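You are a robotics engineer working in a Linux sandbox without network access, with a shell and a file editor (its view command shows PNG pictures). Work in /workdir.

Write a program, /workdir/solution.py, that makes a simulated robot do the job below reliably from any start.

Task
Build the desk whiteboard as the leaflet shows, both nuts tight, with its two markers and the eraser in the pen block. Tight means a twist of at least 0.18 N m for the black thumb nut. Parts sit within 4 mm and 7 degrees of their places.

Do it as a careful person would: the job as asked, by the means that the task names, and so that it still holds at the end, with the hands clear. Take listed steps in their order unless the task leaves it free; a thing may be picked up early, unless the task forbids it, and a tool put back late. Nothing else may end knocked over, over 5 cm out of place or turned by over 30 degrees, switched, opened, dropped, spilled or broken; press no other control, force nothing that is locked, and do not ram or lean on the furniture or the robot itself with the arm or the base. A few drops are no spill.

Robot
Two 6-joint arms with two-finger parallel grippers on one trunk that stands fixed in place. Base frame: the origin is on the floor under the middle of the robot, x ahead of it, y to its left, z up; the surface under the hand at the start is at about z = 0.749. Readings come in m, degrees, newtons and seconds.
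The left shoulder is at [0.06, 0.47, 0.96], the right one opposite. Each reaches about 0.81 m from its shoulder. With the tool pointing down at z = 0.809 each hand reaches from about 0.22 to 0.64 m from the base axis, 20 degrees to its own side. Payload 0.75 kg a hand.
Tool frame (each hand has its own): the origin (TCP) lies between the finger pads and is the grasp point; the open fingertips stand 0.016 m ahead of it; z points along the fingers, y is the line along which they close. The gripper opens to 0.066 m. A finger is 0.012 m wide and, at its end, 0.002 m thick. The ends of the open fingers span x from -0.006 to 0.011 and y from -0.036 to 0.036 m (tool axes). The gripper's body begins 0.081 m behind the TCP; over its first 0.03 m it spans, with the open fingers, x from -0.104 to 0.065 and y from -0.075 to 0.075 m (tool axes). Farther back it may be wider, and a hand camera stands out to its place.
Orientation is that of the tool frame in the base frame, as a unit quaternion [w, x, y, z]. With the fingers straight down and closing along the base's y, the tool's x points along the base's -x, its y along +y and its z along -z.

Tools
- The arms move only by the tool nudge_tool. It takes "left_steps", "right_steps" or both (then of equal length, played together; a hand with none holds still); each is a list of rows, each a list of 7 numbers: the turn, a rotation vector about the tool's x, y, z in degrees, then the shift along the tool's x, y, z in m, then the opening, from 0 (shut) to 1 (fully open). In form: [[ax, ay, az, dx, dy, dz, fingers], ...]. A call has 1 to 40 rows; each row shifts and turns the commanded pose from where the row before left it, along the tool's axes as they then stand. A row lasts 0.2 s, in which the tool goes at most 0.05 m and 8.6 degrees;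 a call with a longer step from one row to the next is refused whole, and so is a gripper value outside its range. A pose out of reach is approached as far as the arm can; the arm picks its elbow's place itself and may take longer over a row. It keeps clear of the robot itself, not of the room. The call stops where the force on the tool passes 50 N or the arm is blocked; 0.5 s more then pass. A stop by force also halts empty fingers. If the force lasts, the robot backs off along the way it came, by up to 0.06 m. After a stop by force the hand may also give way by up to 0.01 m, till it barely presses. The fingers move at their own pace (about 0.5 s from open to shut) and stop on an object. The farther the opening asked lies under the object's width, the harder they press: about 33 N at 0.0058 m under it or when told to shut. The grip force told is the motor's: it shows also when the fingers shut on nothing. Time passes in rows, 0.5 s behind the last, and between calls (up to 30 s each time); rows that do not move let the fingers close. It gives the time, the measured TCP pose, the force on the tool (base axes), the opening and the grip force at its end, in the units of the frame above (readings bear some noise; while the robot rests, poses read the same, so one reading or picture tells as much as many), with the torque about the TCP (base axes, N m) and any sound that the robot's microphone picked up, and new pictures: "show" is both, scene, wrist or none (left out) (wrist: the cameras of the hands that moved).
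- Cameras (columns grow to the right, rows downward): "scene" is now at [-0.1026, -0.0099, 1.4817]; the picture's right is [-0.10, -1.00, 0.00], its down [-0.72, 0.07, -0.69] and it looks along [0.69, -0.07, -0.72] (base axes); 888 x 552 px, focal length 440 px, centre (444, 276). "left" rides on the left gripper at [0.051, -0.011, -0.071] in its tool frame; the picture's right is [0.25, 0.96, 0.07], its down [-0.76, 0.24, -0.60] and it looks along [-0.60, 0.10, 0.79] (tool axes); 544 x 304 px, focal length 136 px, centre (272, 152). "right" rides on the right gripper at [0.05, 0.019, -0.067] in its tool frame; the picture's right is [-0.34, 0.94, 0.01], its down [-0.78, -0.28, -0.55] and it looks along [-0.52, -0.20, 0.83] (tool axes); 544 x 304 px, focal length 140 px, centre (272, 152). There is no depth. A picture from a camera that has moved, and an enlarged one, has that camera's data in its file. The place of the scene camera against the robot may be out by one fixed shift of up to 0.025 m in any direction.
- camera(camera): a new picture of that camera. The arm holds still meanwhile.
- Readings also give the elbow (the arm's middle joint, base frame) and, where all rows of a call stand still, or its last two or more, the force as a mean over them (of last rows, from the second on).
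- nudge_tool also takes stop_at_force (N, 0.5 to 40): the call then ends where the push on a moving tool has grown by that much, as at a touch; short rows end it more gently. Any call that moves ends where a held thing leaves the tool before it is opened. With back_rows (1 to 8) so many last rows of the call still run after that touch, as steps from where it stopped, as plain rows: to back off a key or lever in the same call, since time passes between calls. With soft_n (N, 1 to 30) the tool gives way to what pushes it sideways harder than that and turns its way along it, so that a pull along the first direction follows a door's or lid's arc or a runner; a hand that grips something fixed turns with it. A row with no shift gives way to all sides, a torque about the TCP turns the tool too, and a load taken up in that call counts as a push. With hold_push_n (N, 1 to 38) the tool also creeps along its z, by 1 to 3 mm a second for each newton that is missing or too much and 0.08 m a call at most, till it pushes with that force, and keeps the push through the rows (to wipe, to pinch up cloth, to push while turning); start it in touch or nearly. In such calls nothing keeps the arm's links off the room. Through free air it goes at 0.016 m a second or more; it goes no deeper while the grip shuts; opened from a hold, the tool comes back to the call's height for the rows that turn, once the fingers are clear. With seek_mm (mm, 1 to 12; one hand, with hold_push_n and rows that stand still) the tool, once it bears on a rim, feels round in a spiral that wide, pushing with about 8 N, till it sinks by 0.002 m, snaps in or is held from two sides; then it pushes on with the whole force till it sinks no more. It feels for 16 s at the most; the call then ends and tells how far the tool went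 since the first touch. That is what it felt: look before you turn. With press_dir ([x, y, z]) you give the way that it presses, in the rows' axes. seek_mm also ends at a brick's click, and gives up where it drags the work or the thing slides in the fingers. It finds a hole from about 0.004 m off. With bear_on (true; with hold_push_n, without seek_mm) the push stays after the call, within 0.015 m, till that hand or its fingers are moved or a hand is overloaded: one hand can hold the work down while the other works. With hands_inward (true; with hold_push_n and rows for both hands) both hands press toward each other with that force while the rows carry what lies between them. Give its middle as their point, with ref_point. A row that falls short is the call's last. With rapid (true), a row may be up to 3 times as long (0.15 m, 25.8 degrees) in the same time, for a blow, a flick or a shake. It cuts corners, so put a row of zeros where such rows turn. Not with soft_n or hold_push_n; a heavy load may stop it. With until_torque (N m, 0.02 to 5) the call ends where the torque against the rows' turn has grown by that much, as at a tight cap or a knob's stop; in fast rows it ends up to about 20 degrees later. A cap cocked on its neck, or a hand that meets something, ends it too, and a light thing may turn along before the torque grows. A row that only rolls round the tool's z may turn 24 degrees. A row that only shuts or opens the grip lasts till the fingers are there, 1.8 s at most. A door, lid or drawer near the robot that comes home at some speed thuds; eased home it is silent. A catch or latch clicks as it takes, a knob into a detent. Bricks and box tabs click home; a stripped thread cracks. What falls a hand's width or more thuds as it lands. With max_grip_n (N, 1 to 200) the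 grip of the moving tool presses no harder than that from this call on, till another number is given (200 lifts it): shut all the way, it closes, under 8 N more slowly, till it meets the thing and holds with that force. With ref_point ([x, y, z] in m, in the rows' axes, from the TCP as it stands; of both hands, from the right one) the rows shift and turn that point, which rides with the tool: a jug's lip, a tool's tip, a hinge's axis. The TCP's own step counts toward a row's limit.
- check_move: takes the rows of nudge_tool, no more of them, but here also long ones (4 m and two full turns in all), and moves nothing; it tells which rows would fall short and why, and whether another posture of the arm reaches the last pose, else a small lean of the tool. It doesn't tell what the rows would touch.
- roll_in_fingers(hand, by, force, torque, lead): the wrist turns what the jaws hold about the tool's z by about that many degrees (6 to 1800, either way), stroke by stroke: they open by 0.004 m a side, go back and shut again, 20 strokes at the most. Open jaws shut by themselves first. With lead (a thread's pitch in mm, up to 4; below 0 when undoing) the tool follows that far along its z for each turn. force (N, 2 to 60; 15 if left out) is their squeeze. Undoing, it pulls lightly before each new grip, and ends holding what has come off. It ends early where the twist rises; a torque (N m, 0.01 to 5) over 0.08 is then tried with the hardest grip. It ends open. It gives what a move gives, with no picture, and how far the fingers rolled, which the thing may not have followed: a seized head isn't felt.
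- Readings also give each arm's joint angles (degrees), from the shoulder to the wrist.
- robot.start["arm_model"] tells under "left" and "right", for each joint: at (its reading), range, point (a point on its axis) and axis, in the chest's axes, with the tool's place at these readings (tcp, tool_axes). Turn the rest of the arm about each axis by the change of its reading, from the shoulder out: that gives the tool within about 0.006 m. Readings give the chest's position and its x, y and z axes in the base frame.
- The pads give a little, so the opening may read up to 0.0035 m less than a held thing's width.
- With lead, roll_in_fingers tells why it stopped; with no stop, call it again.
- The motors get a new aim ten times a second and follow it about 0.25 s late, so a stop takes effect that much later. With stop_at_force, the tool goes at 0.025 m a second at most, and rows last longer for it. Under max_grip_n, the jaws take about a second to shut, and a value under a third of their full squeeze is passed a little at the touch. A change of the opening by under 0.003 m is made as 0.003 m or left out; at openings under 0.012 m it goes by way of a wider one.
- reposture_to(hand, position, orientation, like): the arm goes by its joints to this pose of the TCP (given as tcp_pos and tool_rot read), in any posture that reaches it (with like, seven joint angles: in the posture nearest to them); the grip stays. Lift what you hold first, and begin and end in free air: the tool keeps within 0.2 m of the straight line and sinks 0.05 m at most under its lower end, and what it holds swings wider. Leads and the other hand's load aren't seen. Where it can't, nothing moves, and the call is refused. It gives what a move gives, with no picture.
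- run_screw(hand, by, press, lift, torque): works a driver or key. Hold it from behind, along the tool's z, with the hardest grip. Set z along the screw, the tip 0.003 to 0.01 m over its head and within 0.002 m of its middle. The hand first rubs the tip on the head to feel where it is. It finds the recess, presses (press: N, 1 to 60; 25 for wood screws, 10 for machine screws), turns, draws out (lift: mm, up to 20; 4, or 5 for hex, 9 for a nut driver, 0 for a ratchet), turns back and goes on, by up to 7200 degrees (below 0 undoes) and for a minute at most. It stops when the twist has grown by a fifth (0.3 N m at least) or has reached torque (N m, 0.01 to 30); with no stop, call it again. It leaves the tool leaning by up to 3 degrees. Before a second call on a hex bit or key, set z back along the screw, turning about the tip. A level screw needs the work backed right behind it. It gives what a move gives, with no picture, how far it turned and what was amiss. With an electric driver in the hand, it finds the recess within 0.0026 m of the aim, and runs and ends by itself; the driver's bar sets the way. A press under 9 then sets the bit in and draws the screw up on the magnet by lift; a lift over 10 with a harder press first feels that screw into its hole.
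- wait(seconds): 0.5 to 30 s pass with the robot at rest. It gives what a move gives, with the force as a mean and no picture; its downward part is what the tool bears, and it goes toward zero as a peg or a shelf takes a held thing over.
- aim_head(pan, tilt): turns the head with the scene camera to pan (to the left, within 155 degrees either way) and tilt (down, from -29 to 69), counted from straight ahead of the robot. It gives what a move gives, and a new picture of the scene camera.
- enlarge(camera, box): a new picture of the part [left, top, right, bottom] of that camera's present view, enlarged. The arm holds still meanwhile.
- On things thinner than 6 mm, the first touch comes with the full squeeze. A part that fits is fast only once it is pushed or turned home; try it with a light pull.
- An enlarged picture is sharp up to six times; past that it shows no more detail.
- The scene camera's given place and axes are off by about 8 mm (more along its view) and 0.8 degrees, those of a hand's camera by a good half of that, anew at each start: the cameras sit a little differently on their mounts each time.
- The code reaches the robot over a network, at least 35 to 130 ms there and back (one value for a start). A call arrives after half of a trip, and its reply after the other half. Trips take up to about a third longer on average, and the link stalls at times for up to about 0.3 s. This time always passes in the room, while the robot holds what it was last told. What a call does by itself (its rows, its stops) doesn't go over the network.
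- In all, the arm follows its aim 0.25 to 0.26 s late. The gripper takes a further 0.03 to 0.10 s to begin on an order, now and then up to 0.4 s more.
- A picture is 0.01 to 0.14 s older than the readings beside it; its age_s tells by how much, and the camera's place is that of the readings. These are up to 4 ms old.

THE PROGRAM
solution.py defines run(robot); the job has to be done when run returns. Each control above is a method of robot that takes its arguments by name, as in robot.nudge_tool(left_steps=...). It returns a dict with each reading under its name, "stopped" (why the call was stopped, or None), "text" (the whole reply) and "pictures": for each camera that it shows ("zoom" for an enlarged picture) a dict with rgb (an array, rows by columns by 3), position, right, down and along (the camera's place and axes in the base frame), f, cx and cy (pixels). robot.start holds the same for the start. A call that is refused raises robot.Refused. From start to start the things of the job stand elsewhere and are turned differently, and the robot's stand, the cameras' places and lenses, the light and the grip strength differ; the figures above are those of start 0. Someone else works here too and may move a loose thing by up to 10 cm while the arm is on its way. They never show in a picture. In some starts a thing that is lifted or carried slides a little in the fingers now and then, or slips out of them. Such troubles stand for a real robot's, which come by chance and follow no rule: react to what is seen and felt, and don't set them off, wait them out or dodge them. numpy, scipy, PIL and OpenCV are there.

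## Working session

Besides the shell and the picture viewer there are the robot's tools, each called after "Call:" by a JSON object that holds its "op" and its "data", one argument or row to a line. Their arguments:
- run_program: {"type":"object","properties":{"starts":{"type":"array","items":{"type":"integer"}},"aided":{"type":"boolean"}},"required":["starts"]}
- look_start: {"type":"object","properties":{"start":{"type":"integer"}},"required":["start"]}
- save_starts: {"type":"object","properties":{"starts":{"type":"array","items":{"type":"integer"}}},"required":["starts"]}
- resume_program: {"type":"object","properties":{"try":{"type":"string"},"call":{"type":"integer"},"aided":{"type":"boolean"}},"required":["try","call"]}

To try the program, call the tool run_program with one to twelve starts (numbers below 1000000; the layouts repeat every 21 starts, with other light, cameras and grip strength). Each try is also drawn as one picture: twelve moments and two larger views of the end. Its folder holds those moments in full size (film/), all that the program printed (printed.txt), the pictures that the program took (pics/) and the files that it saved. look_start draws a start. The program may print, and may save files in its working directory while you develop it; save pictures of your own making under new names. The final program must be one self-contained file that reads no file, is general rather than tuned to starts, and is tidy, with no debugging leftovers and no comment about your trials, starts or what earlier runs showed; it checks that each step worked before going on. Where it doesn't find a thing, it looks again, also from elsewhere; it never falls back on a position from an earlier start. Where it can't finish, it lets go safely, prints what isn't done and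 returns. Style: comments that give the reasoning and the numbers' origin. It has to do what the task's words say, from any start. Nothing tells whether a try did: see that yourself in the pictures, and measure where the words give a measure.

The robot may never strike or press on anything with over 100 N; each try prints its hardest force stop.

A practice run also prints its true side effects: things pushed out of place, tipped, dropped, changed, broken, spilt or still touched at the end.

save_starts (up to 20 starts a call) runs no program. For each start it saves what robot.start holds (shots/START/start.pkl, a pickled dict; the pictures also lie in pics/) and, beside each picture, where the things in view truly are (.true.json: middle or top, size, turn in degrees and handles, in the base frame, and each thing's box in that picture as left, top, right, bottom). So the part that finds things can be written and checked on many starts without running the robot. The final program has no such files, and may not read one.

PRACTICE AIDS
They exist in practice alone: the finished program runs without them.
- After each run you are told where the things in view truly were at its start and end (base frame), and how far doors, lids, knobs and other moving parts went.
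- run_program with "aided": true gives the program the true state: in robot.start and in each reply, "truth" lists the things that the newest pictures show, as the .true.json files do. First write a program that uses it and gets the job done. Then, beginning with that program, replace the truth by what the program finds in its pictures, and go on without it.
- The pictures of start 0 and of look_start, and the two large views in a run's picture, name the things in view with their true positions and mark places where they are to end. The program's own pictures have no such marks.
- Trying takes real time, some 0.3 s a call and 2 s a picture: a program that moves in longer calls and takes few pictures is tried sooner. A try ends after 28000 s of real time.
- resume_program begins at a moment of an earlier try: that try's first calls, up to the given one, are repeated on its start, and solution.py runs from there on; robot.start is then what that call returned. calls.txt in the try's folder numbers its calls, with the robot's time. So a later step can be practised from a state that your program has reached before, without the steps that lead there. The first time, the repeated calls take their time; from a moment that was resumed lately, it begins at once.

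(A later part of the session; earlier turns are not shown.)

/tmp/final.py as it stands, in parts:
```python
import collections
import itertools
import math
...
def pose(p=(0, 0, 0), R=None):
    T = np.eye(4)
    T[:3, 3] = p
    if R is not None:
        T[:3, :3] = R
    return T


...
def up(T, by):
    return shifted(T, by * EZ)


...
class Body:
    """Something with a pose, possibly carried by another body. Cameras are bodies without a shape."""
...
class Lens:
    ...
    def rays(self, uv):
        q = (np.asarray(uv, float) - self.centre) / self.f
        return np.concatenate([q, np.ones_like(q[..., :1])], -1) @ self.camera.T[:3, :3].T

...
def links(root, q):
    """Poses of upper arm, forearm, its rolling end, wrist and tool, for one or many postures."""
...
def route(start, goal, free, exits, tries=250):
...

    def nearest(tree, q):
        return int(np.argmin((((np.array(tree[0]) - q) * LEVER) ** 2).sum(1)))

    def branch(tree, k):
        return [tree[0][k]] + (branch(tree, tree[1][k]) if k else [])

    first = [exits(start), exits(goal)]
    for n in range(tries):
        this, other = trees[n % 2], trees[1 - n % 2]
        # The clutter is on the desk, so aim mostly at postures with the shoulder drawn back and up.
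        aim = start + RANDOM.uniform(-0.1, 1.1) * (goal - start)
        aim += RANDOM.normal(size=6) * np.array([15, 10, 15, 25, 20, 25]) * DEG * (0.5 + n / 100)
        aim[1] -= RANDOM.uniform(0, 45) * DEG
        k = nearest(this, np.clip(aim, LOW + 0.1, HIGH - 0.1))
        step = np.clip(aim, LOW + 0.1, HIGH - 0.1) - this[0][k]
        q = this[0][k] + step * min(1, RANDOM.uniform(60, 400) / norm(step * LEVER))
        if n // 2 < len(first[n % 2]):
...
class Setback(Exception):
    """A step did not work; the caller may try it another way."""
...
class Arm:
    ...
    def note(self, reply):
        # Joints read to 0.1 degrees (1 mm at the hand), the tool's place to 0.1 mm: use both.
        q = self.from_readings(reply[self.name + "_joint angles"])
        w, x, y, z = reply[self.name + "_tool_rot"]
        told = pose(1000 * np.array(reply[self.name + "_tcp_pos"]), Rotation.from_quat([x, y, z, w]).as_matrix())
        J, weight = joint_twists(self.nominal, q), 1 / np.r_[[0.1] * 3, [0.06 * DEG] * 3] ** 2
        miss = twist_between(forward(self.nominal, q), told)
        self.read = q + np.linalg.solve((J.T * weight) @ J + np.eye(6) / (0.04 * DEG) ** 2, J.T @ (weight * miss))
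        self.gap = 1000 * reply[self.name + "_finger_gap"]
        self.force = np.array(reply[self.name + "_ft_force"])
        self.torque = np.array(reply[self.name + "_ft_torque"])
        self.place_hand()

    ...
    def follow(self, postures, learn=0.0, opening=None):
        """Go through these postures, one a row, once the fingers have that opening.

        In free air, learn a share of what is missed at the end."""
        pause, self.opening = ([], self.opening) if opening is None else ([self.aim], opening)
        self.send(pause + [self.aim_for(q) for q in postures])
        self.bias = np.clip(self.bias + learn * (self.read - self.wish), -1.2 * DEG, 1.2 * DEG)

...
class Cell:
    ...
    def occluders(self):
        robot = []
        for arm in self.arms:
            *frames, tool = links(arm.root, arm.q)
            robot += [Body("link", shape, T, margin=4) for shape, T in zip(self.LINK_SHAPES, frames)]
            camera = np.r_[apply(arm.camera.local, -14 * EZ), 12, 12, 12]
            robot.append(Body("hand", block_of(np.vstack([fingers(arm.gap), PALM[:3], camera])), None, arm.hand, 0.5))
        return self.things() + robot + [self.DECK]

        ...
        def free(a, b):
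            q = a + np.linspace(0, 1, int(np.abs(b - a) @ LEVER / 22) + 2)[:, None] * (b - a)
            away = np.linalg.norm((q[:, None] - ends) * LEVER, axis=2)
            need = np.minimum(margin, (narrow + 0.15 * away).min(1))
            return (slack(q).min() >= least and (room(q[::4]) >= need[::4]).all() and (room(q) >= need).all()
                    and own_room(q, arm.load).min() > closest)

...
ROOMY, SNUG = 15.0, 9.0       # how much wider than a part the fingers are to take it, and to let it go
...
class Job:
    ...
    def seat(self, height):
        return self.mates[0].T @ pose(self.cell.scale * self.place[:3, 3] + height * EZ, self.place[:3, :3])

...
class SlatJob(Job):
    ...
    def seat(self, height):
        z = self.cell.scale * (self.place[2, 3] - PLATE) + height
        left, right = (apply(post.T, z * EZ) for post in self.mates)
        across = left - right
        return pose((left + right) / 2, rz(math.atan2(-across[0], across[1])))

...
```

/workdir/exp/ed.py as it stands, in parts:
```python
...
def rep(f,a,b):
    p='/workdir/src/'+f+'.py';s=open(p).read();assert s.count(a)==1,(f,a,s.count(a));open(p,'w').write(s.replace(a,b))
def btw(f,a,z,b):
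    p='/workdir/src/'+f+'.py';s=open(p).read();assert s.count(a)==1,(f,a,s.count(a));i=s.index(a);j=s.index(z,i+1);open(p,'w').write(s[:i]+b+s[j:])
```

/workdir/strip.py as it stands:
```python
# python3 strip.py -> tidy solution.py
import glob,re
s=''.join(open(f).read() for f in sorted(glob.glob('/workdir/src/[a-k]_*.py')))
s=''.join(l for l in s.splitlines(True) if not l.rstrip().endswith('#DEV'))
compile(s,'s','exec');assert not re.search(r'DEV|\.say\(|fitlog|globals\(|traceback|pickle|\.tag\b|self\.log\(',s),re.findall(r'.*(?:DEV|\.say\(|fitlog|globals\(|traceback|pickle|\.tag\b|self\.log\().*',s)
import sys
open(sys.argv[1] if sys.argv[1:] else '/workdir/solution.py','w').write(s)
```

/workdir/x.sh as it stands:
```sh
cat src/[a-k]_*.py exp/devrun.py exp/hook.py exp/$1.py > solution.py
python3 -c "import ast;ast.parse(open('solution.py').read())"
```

```bash
cd /workdir && cat src/i_jobs.py; sed -n 1,22p src/c_kit.py; sed -n 1,30p src/d_kinematics.py;  sed -n 1,32p src/g_finding.py
```

```text
def upright(post):
    """Stand a post upright, as it does by itself in its socket; gives the doubt of that, 2 mm at its top."""
    post.local = pose(post.local[:3, 3], rz(heading(post.local)))
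    return spread(0.2, [0.6, 0.6, 1])


class Job:
    """How one part is built in. Sizes are nominal; seat(h) is the part's pose h mm over its place."""

    DEPTH = 0.0        # how far it goes in
    THREAD = 0.0       # and how much farther it is screwed down
    SLIDES = (0,)      # how far it may slide by itself, where no hand fits any more
    GENTLE = 20.0      # a slide that is this long costs 1 in the choice of the grip
    PITCHES = (0,)     # by how many degrees the hand may tip up about the part, once its mates guide it
    LIFT = 30.0        # how far it is raised straight when it is taken up
    LEAD_IN = (1.0, 1.0)     # how near, along the foot's x and y, its keys have to come
    WIGGLE = (1, 1, 0)       # how it may be shaken along the foot's axes when it hangs
    PRESS = 8.0        # the command goes this far past the seat; the arm gives about 0.7 N for each mm
    KEYS = [(0, 0, 0)]       # the spots of the part that meet their mates first

    def __init__(self, cell, part, mates, place):
        self.cell, self.part, self.mates, self.place = cell, part, mates, place
        self.depth, self.lift = cell.scale * self.DEPTH, self.LIFT

    def seat(self, height):
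        return self.mates[0].T @ pose(self.cell.scale * self.place[:3, 3] + height * EZ, self.place[:3, :3])

    def endings(self):
        return [(low, pitch * DEG, (low / self.GENTLE) ** 2 + pitch / 25) for low in self.SLIDES for pitch in self.PITCHES]

    def guide(self, height, low, pitch):
        """The frame that the grip follows on the way in. The hand tips up over the last 60 mm."""
        return self.seat(height) @ pose(R=ry(pitch * np.clip(1 - (height - low) / 60, 0, 1)))

    def entry(self, end, side):
        """The way down to a height on which the part meets its mates: pairs of height and side step."""
        return [(height, np.eye(4)) for height in np.linspace(self.depth + 3, end, 7)]

    def bearer(self):
        return self.mates[0]

    def keys(self, T):
        return apply(T, self.cell.scale * np.array(self.KEYS, float))

    def height(self):
        """How high the part's highest key is over its seat."""
        return (self.keys(self.part.T) - self.keys(self.seat(0)))[:, 2].max()

    def apparent_height(self):
        """The same from the scene camera alone. It judges depth badly, so each key is taken to be over its seat."""
        seats = self.keys(self.seat(0))
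        miss, sight = self.keys(self.part.T) - seats, seats - self.cell.eye.T[:3, 3]
        return (miss[:, 2] - sight[:, 2] * (miss * sight)[:, :2].sum(1) / (sight * sight)[:, :2].sum(1)).max()

    def sideways(self, step=np.eye(4)):
        """How far its keys are off their way in, as a share of what the lead-ins take."""
        miss = (self.keys(self.part.T) - self.keys(self.seat(self.height()) @ step)) @ self.cell.foot.T[:3, :2]
        return np.linalg.norm(miss / self.LEAD_IN, axis=1).max()

    def loose_mates(self):
        """The parts that take this one, with how far they may be off their places."""
        return {m: upright(m) if m.recipe is post_shape else spread([1 + m.sways] * 2 + [0.3], 0.3)
                for m in self.mates if m in self.cell.parts}


class RestJob(Job):
    """A part is set down on the framing board, to be taken up again."""

    PRESS, LEAD_IN, SLIDES, GENTLE = 2.5, (4.0, 4.0), (0, 4, 8), 2.5


class PostJob(Job):
    DEPTH, LIFT = SOCKET_TOP - PLATE, 45.0


class SlatJob(Job):
    """Rails, cork and panel run down the grooves of both posts."""

    # Let go more than 30 mm up, a slat see-saws on the lower finger till its ends leave the grooves.
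    SLIDES, PITCHES, KEYS = (0, 8, 16, 24), (0, 15, 25, 35), [(0, side * SPAN / 2, 0) for side in SIDES]
    WIGGLE = (1, 0.2, 0)       # lengthwise an end would jump its groove, which is 6 deep
    STEPS_ASIDE = (-1.6, 2.2)  # lengthwise there is 0.8 mm of play and no lead-in, so each end aims at mid-groove

    def __init__(self, cell, part, mates, place):
        super().__init__(cell, part, mates, place)
        self.depth = cell.scale * (self.DEPTH or POST_TOP - place[2, 3])

    def seat(self, height):
        z = self.cell.scale * (self.place[2, 3] - PLATE) + height
        left, right = (apply(post.T, z * EZ) for post in self.mates)
        across = left - right
        return pose((left + right) / 2, rz(math.atan2(-across[0], across[1])))

    def bearer(self):
        return self.cell.foot

    def splay(self):
        """How much farther apart the posts are at their tops than at their feet."""
        left, right = (apply(post.T, self.cell.scale * POST_BODY * EZ) for post in self.mates)
        return norm(left - right) - 2 * self.cell.scale * POST_Y

    def entry(self, end, side):
        # The end on one side goes in first. It then takes its post along as far as the other end needs.
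        first, second = self.STEPS_ASIDE + np.array(SIDES) * self.splay() / 2
        stations = np.array([(10, first, 3.2), (-2.5, first, 3.2), (-2.5, first, 3.2), (-2.5, second, 3.2),
                             (end - self.depth, second, 2), (end - self.depth, 0, 0)])
        rows = np.array([np.interp(range(17), (0, 4, 6, 9, 13, 16), column) for column in stations.T]).T
        return [(self.depth + z, pose(side * y * EY, rx(-side * roll * DEG))) for z, y, roll in rows]


class PanelJob(SlatJob):
    SLIDES, PITCHES = range(0, 57, 8), (0,)


class BarJob(SlatJob):
    DEPTH, SLIDES, PITCHES, KEYS = POST_LENGTH - POST_BODY, (0, 14), (0,), [(0, side * STUD_Y, 0) for side in SIDES]
    WIGGLE, STEPS_ASIDE = Job.WIGGLE, (0, 0)

    def entry(self, end, side):
        # Each hole has 1.5 mm of play, so both ends go on at once if the studs are the right way apart.
        return super().entry(end, side) if abs(self.splay()) > 2 else Job.entry(self, end, side)


class SignJob(Job):
    DEPTH, SLIDES, GENTLE, KEYS = PEG, (0, 3), 1.5, [(0, side * 30, 0) for side in SIDES]


class NutJob(Job):
    """A nut slides half way down its stud; there the thread begins."""

    THREAD = 5.0
    DEPTH, PRESS = POST_LENGTH - POST_BODY - BAR - THREAD, 3.0

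    def loose_mates(self):
        # The stud itself is small and shiny, but the bar goes where it goes.
        post, bar = self.mates
        play = upright(post)
        holes = apply(bar.T, self.cell.scale * np.array([(0, side * STUD_Y, BAR) for side in SIDES]))
        bar.T = shifted(bar.T, min(self.seat(-self.THREAD)[:3, 3] - holes, key=norm))
        bar.attach(post)
        return {post: play, bar: doubt_about(bar, self.seat(0), spread(0.4, [0.5, 0.5, 1]))}


class BlockJob(Job):
    DEPTH, KEYS = PIN_TOP - PLATE, [(0, side * PIN_Y, 0) for side in SIDES]


class MarkerJob(Job):
    DEPTH, LIFT = 24.0, 42.0


class EraserJob(Job):
    DEPTH, KEYS = 12.0, [(0, side * 29, 0) for side in SIDES]


# The leaflet, step by step: the part, how it goes in, the steps whose parts take it (none: the foot), its place on them.
STEPS = {
    "left post": ("post", PostJob, [], pose((FRAME_X, POST_Y, PLATE))),
    "right post": ("post", PostJob, [], pose((FRAME_X, -POST_Y, PLATE), rz(math.pi))),
    "lower rail": ("rail", SlatJob, ["left post", "right post"], pose(SOCKET_TOP * EZ)),
    "cork": ("cork", SlatJob, ["left post", "right post"], pose((SOCKET_TOP + RAIL) * EZ)),
    "upper rail": ("rail", SlatJob, ["left post", "right post"], pose((SOCKET_TOP + RAIL + CORK) * EZ)),
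    "panel": ("panel", PanelJob, ["left post", "right post"], pose((SOCKET_TOP + 2 * RAIL + CORK) * EZ)),
    "bar": ("bar", BarJob, ["left post", "right post"], pose(POST_TOP * EZ)),
    "sign": ("sign", SignJob, ["bar"], pose((BAR - PEG) * EZ)),
    "left nut": ("nut", NutJob, ["left post", "bar"], pose((0, STUD_Y - POST_Y, POST_BODY + BAR + NutJob.THREAD))),
    "right nut": ("nut", NutJob, ["right post", "bar"], pose((0, STUD_Y - POST_Y, POST_BODY + BAR + NutJob.THREAD))),
    "block": ("block", BlockJob, [], pose((PIN_X, 0, PLATE))),
    "eraser": ("eraser", EraserJob, ["block"], pose((0, POCKET_Y, BLOCK - EraserJob.DEPTH))),
    "blue marker": ("blue marker", MarkerJob, ["block"], pose((0, HOLE_YS[0], BLOCK - MarkerJob.DEPTH))),
    "red marker": ("red marker", MarkerJob, ["block"], pose((0, HOLE_YS[1], BLOCK - MarkerJob.DEPTH))),
}


# ----------------------------------------------------------------------------
# The kit, measured from enlarged pictures. All parts share one scale, a few
# percent off these figures, which is measured anew on the board. Each part's
# frame lies as in the finished whiteboard: origin in the middle of its
# underside, x away from the robot, y to the left, z up. The foot's frame, with
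# z = 0 on the framing board, is the one that places are given in.
# ----------------------------------------------------------------------------
PLATE, SOCKET_TOP, FRAME_X, POST_Y, STUD_Y = 16.0, 42.0, 35.0, 120.0, 123.0
POST_BODY, POST_LENGTH, SPAN = 195.0, 218.8, 232.4
RAIL, CORK, PANEL, BAR = 14.0, 35.0, 105.0, 12.0
PIN_X, PIN_Y, PIN_TOP = -36.0, 88.0, 34.0
BLOCK, PEG, BOARD = 28.0, 10.0, 9.0
HOLE_YS, POCKET_Y = (56.0, 16.0), -39.3
POST_TOP = PLATE + POST_BODY
SIDES = (1, -1)


def foot_shape(shape):
    shape.box(0, 0, 0, PLATE, 130, 300, 3.7)
    for side in SIDES:


# ----------------------------------------------------------------------------
# The arms: waist, shoulder, elbow and a wrist whose three axes meet. Lengths
# and ranges are those of robot.start["arm_model"].
# ----------------------------------------------------------------------------
UPPER, FORE, WRIST, CRANK = 305.85, 300.0, 199.7, 11.227 * DEG
LOW = np.array([-175, -104, 2, -175, -105, -175]) * DEG
HIGH = np.array([175, 70, 178, 175, 126, 175]) * DEG
LEVER = np.array([700, 700, 500, 200, 260, 150.0])     # mm that the hand and its load move per radian


def about(axis, angles):
    c, s = np.cos(angles), np.sin(angles)
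    R = np.zeros(c.shape + (3, 3))
    i, j = (axis + 1) % 3, (axis + 2) % 3
    R[..., axis, axis] = 1
    R[..., i, i] = R[..., j, j] = c
    R[..., j, i], R[..., i, j] = s, -s
    return R


def links(root, q):
    """Poses of upper arm, forearm, its rolling end, wrist and tool, for one or many postures."""
    waist = root[:3, :3] @ about(2, q[..., 0])
    upper = waist @ about(1, q[..., 1])
    fore = waist @ about(1, q[..., 1] + q[..., 2])
    rolled = fore @ about(2, q[..., 3])
    bent = rolled @ about(1, q[..., 4])
    elbow = root[:3, 3] + upper @ (UPPER * ry(CRANK)[:, 2])


# ----------------------------------------------------------------------------
# Finding things. Every way in which a part can lie on the desk is tried at
# every spot of its colour; the edges in the picture then pick among these.
# ----------------------------------------------------------------------------
# Ranges of log(red / green), log(blue / green) and log(green), less those of the framing board in the
# same picture, which takes out the light and the camera's cast. They reach 3.5 standard deviations each way.
COLOURS = {"post": (0.03, 0.23, -0.32, 0.12, -3, 0.5), "rail": (0, 0.14, 0.03, 0.2, -1.4, -0.25),
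           "cork": (0.2, 0.6, -0.8, -0.07, -1.6, 0), "panel": (0.015, 0.16, -0.09, 0.12, -0.6, 0.8),
           "bar": (0.02, 0.15, 0, 0.13, -0.8, 0.4), "sign": (0.05, 0.52, -4, -0.52, -1.2, 0.7),
           "block": (-3, -0.4, -0.22, 0.45, -1.4, 0.45), "eraser": (-3, -0.35, -1.5, 0, -1.2, 0.5),
           "nut": (-0.02, 0.17, -0.04, 0.22, -3, -0.62), "blue marker": (-1.2, 0.3, 0.5, 2, -1.8, -0.3),
           "red marker": (0.65, 2.5, -1.6, 0.9, -2.2, -0.6)}
STANDING, LYING, UPSIDE_DOWN, ON_END = np.eye(3), ry(90 * DEG), ry(math.pi), rx(90 * DEG)
# The faces that a part may rest on, each with the turn (degrees) after which it looks the same again.
RESTS = {post_shape: [(STANDING, 90), (LYING, 360)], rail_shape: [(STANDING, 180)],
         cork_shape: [(STANDING, 180), (LYING, 180)], panel_shape: [(STANDING, 180), (LYING, 180)],
         bar_shape: [(STANDING, 180), (LYING, 180)], sign_shape: [(STANDING, 180), (LYING, 360)],
         nut_shape: [(STANDING, 1), (LYING, 360)], block_shape: [(STANDING, 180), (LYING, 360)],
         marker_shape: [(STANDING, 1), (LYING, 360)], eraser_shape: [(STANDING, 180), (LYING, 360), (ON_END, 360)]}
# Turns that hardly change a part's outline: a close look at groove, holes, pegs, collar or felt tells them apart.
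LOOKALIKES = {post_shape: [rz(k * 90 * DEG) for k in (1, 2, 3)], rail_shape: [LYING], sign_shape: [UPSIDE_DOWN],
              nut_shape: [UPSIDE_DOWN], block_shape: [rz(math.pi), UPSIDE_DOWN, rx(math.pi)],
              eraser_shape: [LYING, UPSIDE_DOWN, LYING.T]}
DESK = (-300, 170, -480, 480)      # where parts may lie (x0, x1, y0, y1): 10 cm round the board, or to the desk's edge
FAR_DESK = (-300, 190, -520, 640)  # and where they may bounce and roll to when they fall


def plain_post_shape(shape):
    """A post without its groove, whose many lines would fit any long edge."""
    shape.box(0, 0, 0, POST_BODY, 18, 18)
```

```bash
cd /workdir && grep -n "def rays" -A12 src/b_fitting.py; grep -n "def covariance" -B1 -A6 src/b_fitting.py; grep -ln "on_level\|\.covariance(\|\.rays(" exp/*.py src/*.py; sed -n '2171p;2783p' /tmp/final.py; cat exp/full.py exp/ed.py all.sh ms.sh
```

```text
32:    def rays(self, uv):
33-        q = (np.asarray(uv, float) - self.centre) / self.f
34-        return np.concatenate([q, np.ones_like(q[..., :1])], -1) @ self.camera.T[:3, :3].T
35-
36-    def on_level(self, uv, z):
37-        eye, ray = self.camera.T[:3, 3], self.rays(uv)
38-        return eye + ray * (z - eye[2]) / np.minimum(ray[..., 2:], -1e-3)
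39-
40-
41-class Camera(Body):
42-    def __init__(self, name, data, T, parent):
43-        super().__init__(name, None, T, parent)
44-        self.lens = Lens(data, self)
241-
242:    def covariance(self, node):
243-        k = 6 * self.free.index(node)
244-        return self.cov[k:k + 6, k:k + 6]
exp/cal5.py
src/b_fitting.py
            found += [Taking(cost[k], arm, q[k], grip[k], square[k], 2 * half[0], opening - ROOMY, opening, np.inf, run_up[k], lift[k])
                T = up(plan.job.seat(0) @ pose(R=R.T @ rest), (part.shape.corners @ R[2]).min() - (part.shape.corners @ rest[2]).min())
def main(R): real_run(R)
exec(open('/workdir/exp/sub.py').read())
import re
def rep(f,a,b):
    p='/workdir/src/'+f+'.py';s=open(p).read();assert s.count(a)==1,(f,a,s.count(a));open(p,'w').write(s.replace(a,b))
def btw(f,a,z,b):
    p='/workdir/src/'+f+'.py';s=open(p).read();assert s.count(a)==1,(f,a,s.count(a));i=s.index(a);j=s.index(z,i+1);open(p,'w').write(s[:i]+b+s[j:])
export OMP_NUM_THREADS=1
echo ${@:-0 1 2 3 4 5 6 7 8 9 10 11 12 34 14 15 16 17 18 19} | tr ' ' '\n' | xargs -P2 -n1 python3 /workdir/exp/mock.py
for i in ${@:-0 1 2 3 4 5 6 7 8 9 10 11 12 34 14 15 16 17 18 19}; do echo -n "$i $(cat /tmp/mock$i/pose 2>/dev/null): $(grep -c ===== /tmp/mock$i/out.txt) ho$(grep -c 'hand over' /tmp/mock$i/out.txt) as$(grep -c 'aside' /tmp/mock$i/out.txt) sw$(grep swing /tmp/mock$i/out.txt | awk '{printf " %s/%s",$7,$9}') $(tail -1 /tmp/mock$i/out.txt | cut -d' ' -f4) | "; grep 'SETBACK\|CRASH' /tmp/mock$i/out.txt | cut -c1-200 | head -1; done
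```

```bash
cd /workdir && python3 - <<'E'
exec(open('/workdir/exp/ed.py').read())
btw('b_fitting',"\n    def rays(self, uv):","\n\nclass Camera","")
rep('b_fitting',"""
    def covariance(self, node):
        k = 6 * self.free.index(node)
        return self.cov[k:k + 6, k:k + 6]
""","")
rep('e_arm','''"_ft_force"])\n''','''"_ft_force"])  #DEV\n''')
rep('e_arm',"        for n in range(tries):\n            self.follow([q - k","        for _ in range(tries):\n            self.follow([q - k")
rep('f_cell',"""            *frames, tool = links(arm.root, arm.q)
            robot += [Body("link", shape, T, margin=4) for shape, T in zip(self.LINK_SHAPES, frames)]""",
"""            frames = links(arm.root, arm.q)[:-1]
            robot += [Body("link", shape, T, margin=4) for shape, T in zip(self.LINK_SHAPES, frames)]""")
rep('h_plan',"""opening - ROOMY, opening, np.inf, run_up[k], lift[k])
                      for k in""","""opening - ROOMY, opening,
                             np.inf, run_up[k], lift[k]) for k in""")
rep('j_work',"""                T = up(plan.job.seat(0) @ pose(R=R.T @ rest), (part.shape.corners @ R[2]).min() - (part.shape.corners @ rest[2]).min())
""","""                rise = (part.shape.corners @ R[2]).min() - (part.shape.corners @ rest[2]).min()
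                T = up(plan.job.seat(0) @ pose(R=R.T @ rest), rise)
""")
rep('a_geometry',"import collections\n",'''"""Build the desk whiteboard with two arms, in the order of its leaflet.

The parts go together with about a millimetre of play, while the hands lie some millimetres and degrees off
their readings. So the program keeps one model of the board, the parts, the arms and the cameras, and
corrects it by laying the model's edges over new pictures:

1. The scene camera finds the framing board and the parts. Each hand's camera then looks at the board from
   ten postures, which tells that arm's errors.
2. Parts that the finished frame would hide are fetched to the front.
3. For each step of the leaflet the part is looked at from close by, taken up, passed to the other hand if
   need be, measured in the fingers and over its place, put in, and seen to sit there.
4. Each nut is turned down in strokes till the wrist reads well over the twist that the task asks for.

A check that fails raises Setback. The hands are then cleared, the desk is looked over anew and the step is
tried again. If it keeps failing, what is held is set down and the steps that are left are printed.
"""
import collections
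''')
rep('i_jobs',"\n\ndef upright(post):","""

# ----------------------------------------------------------------------------
# The steps of the leaflet: where each part belongs and how it goes in.
# ----------------------------------------------------------------------------
def upright(post):""")
E
python3 strip.py /tmp/final.py; python3 exp/lint.py /tmp/final.py; cp -r src bak/src_pre043; sh x.sh full; (time sh all.sh 0 1 2 3 4 5 6 7 8 9 10 11 12 34 14 15 16 17 18 19 20) 2>&1 | tail -3
```

```text
unused local entry side
long lines [] over120 35
Still running in the background as job /tmp/bash_jobs.1000/5f57b04c99f6 (pid 30382).
```

```bash
cd /workdir && sh ms.sh 0 1 2 3 4 5 6 7 8 9 10 11 12 34 14 15 16 17 18 19 20; python3 -c "
for s in (154,146,149,153,158,160,164,147,150,156,157,159,161,162,163,165,166,148,151,152,155): print(s,s%21,end='; ')"
```

```text
0 : 14 ho5 as0 sw 72/30 136/0 c47] | 1 : 14 ho9 as0 sw 40/30 56/30 c71] | 2 : 14 ho6 as1 sw 72/30 88/15 c51] | 3 : 14 ho5 as1 sw 80/15 72/30 c42] | 4 : 14 ho3 as0 sw 136/0 48/30 c36] | 5 : 14 ho8 as0 sw 64/30 72/30 c44] | 6 : 14 ho7 as0 sw 120/15 48/45 c53] | 7 : 14 ho9 as1 sw 72/30 56/45 c66] | 8 : 14 ho4 as1 sw 72/30 136/0 c49] | 9 : 14 ho7 as1 sw 64/30 104/15 c52] | 10 : 14 ho6 as0 sw 80/30 64/15 c46] | 11 : 14 ho8 as1 sw 72/30 80/30 c48] | 12 : 14 ho6 as0 sw 88/30 120/15 c51] | 34 : 14 ho8 as1 sw 56/30 72/30 c43] | 14 : 14 ho10 as1 sw 56/45 72/30 c201] | 15 : 14 ho7 as0 sw 88/15 64/45 c44] | 16 : 14 ho4 as1 sw 136/0 64/45 c42] | 17 : 14 ho7 as2 sw 56/45 80/15 c183] | 18 : 14 ho7 as1 sw 80/15 64/15 c53] | 19 : 14 ho8 as1 sw 56/60 72/15 c136] | 20 : 14 ho7 as1 sw 64/30 48/45 c40] | 154 7; 146 20; 149 2; 153 6; 158 11; 160 13; 164 17; 147 0; 150 3; 156 9; 157 10; 159 12; 161 14; 162 15; 163 16; 165 18; 166 19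; 148 1; 151 4; 152 5; 155 8; 
```

Call:
{"op": "run_program", "data": {
  "starts": [154,146,149,153,158,160,164,161,166,159]
}}

```text
start 154: the program ran to its end; ended at 2375 s after 1488 calls; force stops 0; side effects: none; picture: runs/043_start154/film.png
truly, at the start (base frame, m): grooved post middle [0.581, 0.335, 0.853], turned 107.0 degrees; grooved post middle [0.508, 0.357, 0.853], turned -176.0 degrees; cross rail middle [0.492, 0.299, 0.765], turned -176.0 degrees; cork strip middle [0.532, -0.217, 0.766], turned -177.0 degrees; cross rail middle [0.485, 0.258, 0.765], turned -169.0 degrees; white panel middle [0.53, -0.296, 0.799], turned 23.0 degrees; top bar middle [0.492, 0.203, 0.764], turned -167.0 degrees; yellow sign middle [0.399, -0.147, 0.77], turned 94.0 degrees; pen block middle [0.381, 0.024, 0.762], turned 111.0 degrees; slim blue marker middle [0.432, 0.352, 0.806], turned 46.0 degrees; slim red marker middle [0.37, 0.348, 0.806], turned 144.0 degrees; green eraser middle [0.693, -0.182, 0.761], turned -39.0 degrees; black thumb nut middle [0.495, -0.183, 0.756], turned 102.0 degrees; black thumb nut middle [0.435, -0.139, 0.756], turned 177.0 degrees; framing board middle [0.51, 0.023, 0.758], turned -86.0 degrees; memo board foot middle [0.567, 0.026, 0.769], turned -86.0 degrees
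truly, at the end (base frame, m): grooved post middle [0.608, -0.085, 0.868], turned -89.0 degrees; grooved post middle [0.594, 0.143, 0.868], turned 92.0 degrees; cross rail middle [0.601, 0.029, 0.842], turned -86.0 degrees; cork strip middle [0.601, 0.029, 0.819], turned -86.0 degrees; cross rail middle [0.601, 0.029, 0.795], turned 94.0 degrees; white panel middle [0.601, 0.029, 0.899], turned 94.0 degrees; top bar middle [0.601, 0.029, 0.955], turned 94.0 degrees; yellow sign middle [0.601, 0.03, 0.969], turned 94.0 degrees; pen block middle [0.534, 0.025, 0.777], turned -87.0 degrees; slim blue marker middle [0.531, 0.078, 0.821], turned 120.0 degrees; slim red marker middle [0.533, 0.041, 0.821], turned 97.0 degrees; green eraser middle [0.537, -0.012, 0.795], turned -87.0 degrees; black thumb nut middle [0.594, 0.146, 0.968], turned 116.0 degrees; black thumb nut middle [0.608, -0.088, 0.968], turned 69.0 degrees
truly, parts that move: top desk drawer slides from 0 (shut) to 340 (open) mm: 49.2 at the start, 49.2 to 49.2 on the way, 49.2 at the end

start 146: the program ran to its end; ended at 2583 s after 1720 calls; force stops 0; side effects: none; picture: runs/043_start146/film.png
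truly, at the start (base frame, m): grooved post middle [0.599, 0.397, 0.869], turned 3.0 degrees; grooved post middle [0.521, 0.393, 0.869], turned 179.0 degrees; cross rail middle [0.515, 0.315, 0.778], turned -176.0 degrees; cork strip middle [0.515, -0.225, 0.779], turned -160.0 degrees; cross rail middle [0.506, 0.284, 0.778], turned -177.0 degrees; white panel middle [0.531, -0.28, 0.813], turned -177.0 degrees; top bar middle [0.499, 0.232, 0.777], turned -180.0 degrees; yellow sign middle [0.341, -0.077, 0.762], turned 44.0 degrees; pen block middle [0.4, 0.076, 0.775], turned 79.0 degrees; slim blue marker middle [0.378, 0.387, 0.82], turned 69.0 degrees; slim red marker middle [0.442, 0.39, 0.82], turned 37.0 degrees; green eraser middle [0.451, -0.065, 0.777], turned 11.0 degrees; black thumb nut middle [0.539, -0.34, 0.76], turned 45.0 degrees; black thumb nut middle [0.425, -0.177, 0.769], turned 41.0 degrees; framing board middle [0.517, 0.049, 0.771], turned -87.0 degrees; memo board foot middle [0.575, 0.052, 0.782], turned -87.0 degrees
truly, at the end (base frame, m): grooved post middle [0.618, -0.064, 0.884], turned -89.0 degrees; grooved post middle [0.605, 0.171, 0.884], turned 91.0 degrees; cross rail middle [0.611, 0.053, 0.809], turned -87.0 degrees; cork strip middle [0.611, 0.054, 0.833], turned 93.0 degrees; cross rail middle [0.611, 0.054, 0.857], turned 93.0 degrees; white panel middle [0.611, 0.054, 0.916], turned 93.0 degrees; top bar middle [0.612, 0.053, 0.974], turned 93.0 degrees; yellow sign middle [0.612, 0.054, 0.988], turned -87.0 degrees; pen block middle [0.542, 0.05, 0.791], turned -87.0 degrees; slim blue marker middle [0.539, 0.105, 0.836], turned 124.0 degrees; slim red marker middle [0.541, 0.066, 0.836], turned -20.0 degrees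; green eraser middle [0.544, 0.011, 0.808], turned 93.0 degrees; black thumb nut middle [0.618, -0.067, 0.987], turned 78.0 degrees; black thumb nut middle [0.605, 0.174, 0.987], turned 177.0 degrees
truly, parts that move: plus key slides from 0 (shut) to 2 (open) mm: -0 at the start, -0 to -0 on the way, -0 at the end

start 149: the program ran to its end; ended at 2688 s after 1849 calls; force stops 0; side effects: none; picture: runs/043_start149/film.png
truly, at the start (base frame, m): grooved post middle [0.506, 0.294, 0.86], turned -172.0 degrees; grooved post middle [0.45, 0.27, 0.86], turned 179.0 degrees; cross rail middle [0.433, 0.229, 0.772], turned -173.0 degrees; cork strip middle [0.448, -0.299, 0.772], turned -179.0 degrees; cross rail middle [0.437, 0.189, 0.772], turned 10.0 degrees; white panel middle [0.449, -0.362, 0.806], turned 160.0 degrees; top bar middle [0.447, 0.142, 0.771], turned -165.0 degrees; yellow sign middle [0.313, -0.16, 0.768], turned -1.0 degrees; pen block middle [0.315, 0.012, 0.769], turned -70.0 degrees; slim blue marker middle [0.315, 0.292, 0.813], turned 53.0 degrees; slim red marker middle [0.378, 0.293, 0.813], turned 145.0 degrees; green eraser middle [0.366, -0.392, 0.771], turned -174.0 degrees; black thumb nut middle [0.383, -0.158, 0.763], turned 69.0 degrees; black thumb nut middle [0.511, -0.245, 0.763], turned -31.0 degrees; framing board middle [0.442, -0.041, 0.765], turned -89.0 degrees; memo board foot middle [0.5, -0.039, 0.776], turned -89.0 degrees
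truly, at the end (base frame, m): grooved post middle [0.536, -0.154, 0.875], turned -91.0 degrees; grooved post middle [0.531, 0.076, 0.875], turned 89.0 degrees; cross rail middle [0.533, -0.039, 0.802], turned -89.0 degrees; cork strip middle [0.533, -0.039, 0.826], turned 91.0 degrees; cross rail middle [0.533, -0.039, 0.849], turned -89.0 degrees; white panel middle [0.533, -0.039, 0.906], turned -89.0 degrees; top bar middle [0.534, -0.038, 0.963], turned 91.0 degrees; yellow sign middle [0.534, -0.039, 0.976], turned -89.0 degrees; pen block middle [0.466, -0.04, 0.784], turned -89.0 degrees; slim blue marker middle [0.465, 0.014, 0.828], turned -12.0 degrees; slim red marker middle [0.466, -0.024, 0.828], turned 77.0 degrees; green eraser middle [0.467, -0.077, 0.801], turned -89.0 degrees; black thumb nut middle [0.531, 0.079, 0.976], turned 46.0 degrees; black thumb nut middle [0.536, -0.157, 0.976], turned -1.0 degrees; small whiteboard middle [0.595, 0.504, 0.751], turned -108.0 degrees; plus key middle [0.503, 0.762, 0.763], slid to -0.0 (shut 0.0, open 0.002)
truly, parts that move: plus key slides from 0 (shut) to 2 (open) mm: -0 at the start, -0 to -0 on the way, -0 at the end; minus key slides from 0 (shut) to 2 (open) mm: -0 at the start, -0 to -0 on the way, -0 at the end; top desk drawer slides from 0 (shut) to 340 (open) mm: 0 at the start, 0 to 0 on the way, 0 at the end

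start 153: the program ran to its end; ended at 3231 s after 2171 calls; force stops 0; side effects: none; picture: runs/043_start153/film.png
truly, at the start (base frame, m): grooved post middle [0.533, 0.448, 0.858], turned -171.0 degrees; grooved post middle [0.455, 0.441, 0.858], turned 91.0 degrees; cross rail middle [0.434, 0.386, 0.767], turned 7.0 degrees; cork strip middle [0.488, -0.17, 0.767], turned -175.0 degrees; cross rail middle [0.458, 0.325, 0.767], turned -170.0 degrees; white panel middle [0.494, -0.234, 0.802], turned -175.0 degrees; top bar middle [0.444, 0.286, 0.766], turned -173.0 degrees; yellow sign middle [0.648, -0.173, 0.756], turned -42.0 degrees; pen block middle [0.35, 0.129, 0.764], turned 89.0 degrees; slim blue marker middle [0.312, 0.428, 0.809], turned 120.0 degrees; slim red marker middle [0.376, 0.434, 0.809], turned 161.0 degrees; green eraser middle [0.519, -0.107, 0.766], turned 46.0 degrees; black thumb nut middle [0.35, 0.0, 0.758], turned -67.0 degrees; black thumb nut middle [0.441, -0.011, 0.758], turned 53.0 degrees; framing board middle [0.465, 0.095, 0.76], turned -85.0 degrees; memo board foot middle [0.524, 0.1, 0.771], turned -85.0 degrees
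truly, at the end (base frame, m): grooved post middle [0.569, -0.015, 0.874], turned -87.0 degrees; grooved post middle [0.548, 0.221, 0.874], turned 93.0 degrees; cross rail middle [0.559, 0.103, 0.798], turned 95.0 degrees; cork strip middle [0.559, 0.103, 0.822], turned 95.0 degrees; cross rail middle [0.559, 0.103, 0.847], turned -85.0 degrees; white panel middle [0.559, 0.103, 0.905], turned -85.0 degrees; top bar middle [0.558, 0.104, 0.964], turned 95.0 degrees; yellow sign middle [0.559, 0.104, 0.978], turned 95.0 degrees; pen block middle [0.489, 0.098, 0.78], turned -85.0 degrees; slim blue marker middle [0.485, 0.152, 0.825], turned -138.0 degrees; slim red marker middle [0.488, 0.114, 0.825], turned 133.0 degrees; green eraser middle [0.493, 0.058, 0.798], turned 95.0 degrees; black thumb nut middle [0.548, 0.224, 0.977], turned -132.0 degrees; black thumb nut middle [0.569, -0.018, 0.977], turned -91.0 degrees

start 158: the program ran to its end; ended at 2228 s after 1461 calls; force stops 0; side effects: none; picture: runs/043_start158/film.png
truly, at the start (base frame, m): grooved post middle [0.527, 0.322, 0.86], turned 6.0 degrees; grooved post middle [0.448, 0.316, 0.86], turned -176.0 degrees; cross rail middle [0.434, 0.271, 0.769], turned -176.0 degrees; cork strip middle [0.475, -0.296, 0.769], turned -176.0 degrees; cross rail middle [0.439, 0.217, 0.769], turned 1.0 degrees; white panel middle [0.48, -0.36, 0.804], turned 4.0 degrees; top bar middle [0.441, 0.144, 0.768], turned -176.0 degrees; yellow sign middle [0.379, 0.018, 0.77], turned 94.0 degrees; pen block middle [0.422, -0.053, 0.766], turned -85.0 degrees; slim blue marker middle [0.369, 0.31, 0.811], turned -12.0 degrees; slim red marker middle [0.305, 0.305, 0.811], turned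 130.0 degrees; green eraser middle [0.335, -0.067, 0.768], turned -178.0 degrees; black thumb nut middle [0.338, -0.337, 0.76], turned -132.0 degrees; black thumb nut middle [0.638, -0.221, 0.753], turned 140.0 degrees; framing board middle [0.455, -0.03, 0.762], turned -86.0 degrees; memo board foot middle [0.514, -0.025, 0.773], turned -86.0 degrees
truly, at the end (base frame, m): grooved post middle [0.54, 0.096, 0.876], turned 92.0 degrees; grooved post middle [0.558, -0.141, 0.876], turned -88.0 degrees; cross rail middle [0.549, -0.023, 0.849], turned -86.0 degrees; cork strip middle [0.549, -0.022, 0.825], turned -86.0 degrees; cross rail middle [0.549, -0.023, 0.801], turned 94.0 degrees; white panel middle [0.549, -0.023, 0.908], turned 95.0 degrees; top bar middle [0.549, -0.023, 0.966], turned 94.0 degrees; yellow sign middle [0.549, -0.024, 0.98], turned 94.0 degrees; pen block middle [0.479, -0.028, 0.782], turned -86.0 degrees; slim blue marker middle [0.475, 0.026, 0.827], turned 82.0 degrees; slim red marker middle [0.478, -0.013, 0.827], turned -113.0 degrees; green eraser middle [0.481, -0.069, 0.8], turned -85.0 degrees; black thumb nut middle [0.54, 0.099, 0.979], turned -158.0 degrees; black thumb nut middle [0.558, -0.144, 0.979], turned 35.0 degrees; plus key middle [0.457, 0.745, 0.759], slid to -0.0 (shut 0.0, open 0.002); minus key middle [0.481, 0.753, 0.759], slid to -0.0 (shut 0.0, open 0.002)
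truly, parts that move: plus key slides from 0 (shut) to 2 (open) mm: -0 at the start, -0 to -0 on the way, -0 at the end; minus key slides from 0 (shut) to 2 (open) mm: -0 at the start, -0 to -0 on the way, -0 at the end; equals key slides from 0 (shut) to 2 (open) mm: -0 at the start, -0 to -0 on the way, -0 at the end

start 160: the simulator could not run this start; take another

start 164: the program ran to its end; ended at 2265 s after 1507 calls; force stops 0; side effects: none; picture: runs/043_start164/film.png
truly, at the start (base frame, m): grooved post middle [0.575, 0.244, 0.854], turned 180.0 degrees; grooved post middle [0.5, 0.245, 0.854], turned 0.0 degrees; cross rail middle [0.464, 0.177, 0.767], turned -4.0 degrees; cork strip middle [0.461, -0.336, 0.767], turned 166.0 degrees; cross rail middle [0.48, 0.141, 0.767], turned 180.0 degrees; white panel middle [0.48, -0.402, 0.8], turned 180.0 degrees; top bar middle [0.46, 0.08, 0.766], turned -176.0 degrees; yellow sign middle [0.45, -0.282, 0.768], turned 160.0 degrees; pen block middle [0.394, -0.049, 0.764], turned -91.0 degrees; slim blue marker middle [0.362, 0.245, 0.807], turned -10.0 degrees; slim red marker middle [0.424, 0.245, 0.807], turned -80.0 degrees; green eraser middle [0.619, -0.37, 0.766], turned 82.0 degrees; black thumb nut middle [0.639, -0.209, 0.753], turned -61.0 degrees; framing board middle [0.48, -0.086, 0.76], turned -90.0 degrees; memo board foot middle [0.537, -0.086, 0.771], turned -90.0 degrees
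truly, at the end (base frame, m): grooved post middle [0.57, -0.199, 0.869], turned -92.0 degrees; grooved post middle [0.57, 0.028, 0.869], turned 88.0 degrees; cross rail middle [0.57, -0.086, 0.797], turned -90.0 degrees; cork strip middle [0.57, -0.086, 0.82], turned 90.0 degrees; cross rail middle [0.57, -0.086, 0.843], turned 90.0 degrees; white panel middle [0.57, -0.085, 0.899], turned -90.0 degrees; top bar middle [0.57, -0.085, 0.955], turned 90.0 degrees; yellow sign middle [0.57, -0.085, 0.968], turned -91.0 degrees; pen block middle [0.503, -0.085, 0.779], turned -90.0 degrees; slim blue marker middle [0.504, -0.033, 0.823], turned -89.0 degrees; slim red marker middle [0.504, -0.07, 0.823], turned 51.0 degrees; green eraser middle [0.504, -0.124, 0.796], turned 90.0 degrees; black thumb nut middle [0.57, -0.202, 0.968], turned -5.0 degrees; black thumb nut middle [0.57, 0.031, 0.968], turned 165.0 degrees; plus key middle [0.544, 0.69, 0.758], slid to -0.0 (shut 0.0, open 0.002); minus key middle [0.569, 0.687, 0.758], slid to -0.0 (shut 0.0, open 0.002)
truly, parts that move: plus key slides from 0 (shut) to 2 (open) mm: -0 at the start, -0 to -0 on the way, -0 at the end; minus key slides from 0 (shut) to 2 (open) mm: -0 at the start, -0 to -0 on the way, -0 at the end; equals key slides from 0 (shut) to 2 (open) mm: -0 at the start, -0 to -0 on the way, -0 at the end; times key slides from 0 (shut) to 2 (open) mm: -0 at the start, -0 to -0 on the way, -0 at the end; top desk drawer slides from 0 (shut) to 340 (open) mm: 42.6 at the start, 42.6 to 42.6 on the way, 42.6 at the end

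start 161: the program ran to its end; ended at 663 s after 469 calls; force stops 0; side effects: none; picture: runs/043_start161/film.png
truly, at the start (base frame, m): grooved post middle [0.571, 0.267, 0.858], turned -88.0 degrees; grooved post middle [0.494, 0.262, 0.858], turned -176.0 degrees; cross rail middle [0.475, 0.217, 0.77], turned -178.0 degrees; cork strip middle [0.508, -0.35, 0.77], turned -179.0 degrees; cross rail middle [0.461, 0.169, 0.77], turned 170.0 degrees; white panel middle [0.518, -0.392, 0.804], turned -176.0 degrees; top bar middle [0.497, 0.111, 0.769], turned -178.0 degrees; yellow sign middle [0.386, -0.243, 0.775], turned 94.0 degrees; pen block middle [0.394, -0.079, 0.767], turned -71.0 degrees; slim blue marker middle [0.356, 0.253, 0.811], turned 44.0 degrees; slim red marker middle [0.418, 0.257, 0.811], turned -128.0 degrees; green eraser middle [0.623, -0.271, 0.769], turned -166.0 degrees; black thumb nut middle [0.667, -0.18, 0.754], turned -92.0 degrees; black thumb nut middle [0.54, -0.46, 0.752], turned -141.0 degrees; framing board middle [0.497, -0.073, 0.763], turned -86.0 degrees; memo board foot middle [0.554, -0.069, 0.774], turned -86.0 degrees
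truly, at the end (base frame, m): grooved post middle [0.595, -0.181, 0.873], turned -86.0 degrees; grooved post middle [0.58, 0.048, 0.873], turned 94.0 degrees; cross rail middle [0.475, 0.217, 0.77], turned -178.0 degrees; cork strip middle [0.508, -0.35, 0.77], turned -179.0 degrees; cross rail middle [0.588, -0.068, 0.8], turned -86.0 degrees; white panel middle [0.518, -0.392, 0.804], turned -176.0 degrees; top bar middle [0.497, 0.111, 0.769], turned -178.0 degrees; yellow sign middle [0.386, -0.243, 0.775], turned 94.0 degrees; pen block middle [0.394, -0.079, 0.767], turned -71.0 degrees; slim blue marker middle [0.356, 0.253, 0.811], turned 44.0 degrees; slim red marker middle [0.418, 0.257, 0.811], turned -128.0 degrees; green eraser middle [0.623, -0.271, 0.769], turned -166.0 degrees; black thumb nut middle [0.512, -0.094, 0.776], turned -43.0 degrees; black thumb nut middle [0.54, -0.46, 0.752], turned -141.0 degrees; minus key middle [0.494, 0.74, 0.761], slid to -0.0 (shut 0.0, open 0.002); times key middle [0.516, 0.727, 0.761], slid to -0.0 (shut 0.0, open 0.002)
truly, parts that move: times key slides from 0 (shut) to 2 (open) mm: -0 at the start, -0 to -0 on the way, -0 at the end; divide key slides from 0 (shut) to 2 (open) mm: -0 at the start, -0 to -0 on the way, -0 at the end; minus key slides from 0 (shut) to 2 (open) mm: -0 at the start, -0 to -0 on the way, -0 at the end

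start 166: the program ran to its end; ended at 2354 s after 1417 calls; force stops 0; side effects: none; picture: runs/043_start166/film.png
truly, at the start (base frame, m): grooved post middle [0.639, 0.225, 0.868], turned -7.0 degrees; grooved post middle [0.561, 0.233, 0.868], turned -7.0 degrees; cross rail middle [0.519, 0.167, 0.778], turned 177.0 degrees; cork strip middle [0.477, -0.369, 0.778], turned 174.0 degrees; cross rail middle [0.53, 0.128, 0.778], turned 174.0 degrees; white panel middle [0.47, -0.433, 0.812], turned 174.0 degrees; top bar middle [0.539, 0.068, 0.777], turned 176.0 degrees; yellow sign middle [0.437, -0.391, 0.779], turned 168.0 degrees; pen block middle [0.398, -0.061, 0.775], turned -116.0 degrees; slim blue marker middle [0.42, 0.248, 0.82], turned 27.0 degrees; slim red marker middle [0.483, 0.241, 0.82], turned 10.0 degrees; green eraser middle [0.418, -0.465, 0.777], turned -131.0 degrees; black thumb nut middle [0.64, -0.406, 0.761], turned -79.0 degrees; black thumb nut middle [0.398, -0.183, 0.768], turned 172.0 degrees; framing board middle [0.505, -0.106, 0.77], turned -96.0 degrees; memo board foot middle [0.564, -0.112, 0.782], turned -96.0 degrees
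truly, at the end (base frame, m): grooved post middle [0.587, -0.234, 0.884], turned -98.0 degrees; grooved post middle [0.621, -0.001, 0.884], turned 82.0 degrees; cross rail middle [0.603, -0.118, 0.809], turned 82.0 degrees; cork strip middle [0.603, -0.118, 0.833], turned 82.0 degrees; cross rail middle [0.603, -0.117, 0.857], turned 82.0 degrees; white panel middle [0.604, -0.118, 0.915], turned 82.0 degrees; top bar middle [0.606, -0.117, 0.973], turned 82.0 degrees; yellow sign middle [0.607, -0.117, 0.987], turned -98.0 degrees; pen block middle [0.398, -0.061, 0.775], turned -116.0 degrees; slim blue marker middle [0.42, 0.248, 0.82], turned 27.0 degrees; slim red marker middle [0.484, 0.241, 0.82], turned 10.0 degrees; green eraser middle [0.418, -0.465, 0.777], turned -131.0 degrees; black thumb nut middle [0.623, 0.002, 0.986], turned 143.0 degrees; black thumb nut middle [0.398, -0.183, 0.768], turned 172.0 degrees

start 159: the program ran to its end; ended at 2042 s after 1440 calls; force stops 0; side effects: none; picture: runs/043_start159/film.png
truly, at the start (base frame, m): grooved post middle [0.463, 0.276, 0.867], turned -85.0 degrees; grooved post middle [0.388, 0.268, 0.867], turned 4.0 degrees; cross rail middle [0.371, 0.229, 0.776], turned 179.0 degrees; cork strip middle [0.429, -0.317, 0.78], turned 6.0 degrees; cross rail middle [0.396, 0.164, 0.78], turned -169.0 degrees; white panel middle [0.435, -0.378, 0.813], turned 166.0 degrees; top bar middle [0.379, 0.128, 0.779], turned -167.0 degrees; yellow sign middle [0.327, -0.055, 0.781], turned 76.0 degrees; pen block middle [0.233, -0.021, 0.775], turned -94.0 degrees; slim blue marker middle [0.313, 0.261, 0.82], turned 6.0 degrees; slim red marker middle [0.252, 0.254, 0.82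], turned 127.0 degrees; green eraser middle [0.406, -0.447, 0.775], turned 59.0 degrees; black thumb nut middle [0.364, -0.139, 0.771], turned -7.0 degrees; black thumb nut middle [0.383, -0.234, 0.771], turned 19.0 degrees; framing board middle [0.403, -0.063, 0.773], turned -84.0 degrees; memo board foot middle [0.459, -0.057, 0.784], turned -84.0 degrees
truly, at the end (base frame, m): grooved post middle [0.507, -0.166, 0.882], turned -86.0 degrees; grooved post middle [0.482, 0.061, 0.882], turned 94.0 degrees; cross rail middle [0.495, -0.052, 0.81], turned -84.0 degrees; cork strip middle [0.495, -0.052, 0.833], turned -84.0 degrees; cross rail middle [0.495, -0.053, 0.856], turned -84.0 degrees; white panel middle [0.495, -0.052, 0.912], turned -84.0 degrees; top bar middle [0.495, -0.053, 0.968], turned 96.0 degrees; yellow sign middle [0.495, -0.053, 0.982], turned 96.0 degrees; pen block middle [0.428, -0.06, 0.792], turned -84.0 degrees; slim blue marker middle [0.423, -0.008, 0.836], turned 113.0 degrees; slim red marker middle [0.427, -0.045, 0.836], turned 101.0 degrees; green eraser middle [0.433, -0.097, 0.809], turned 96.0 degrees; black thumb nut middle [0.482, 0.064, 0.981], turned -135.0 degrees; black thumb nut middle [0.508, -0.168, 0.981], turned -33.0 degrees; plus key middle [0.463, 0.7, 0.771], slid to -0.0 (shut 0.0, open 0.002); small whiteboard middle [0.542, 0.494, 0.759], turned -81.0 degrees
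truly, parts that move: plus key slides from 0 (shut) to 2 (open) mm: -0 at the start, -0 to -0 on the way, -0 at the end
```

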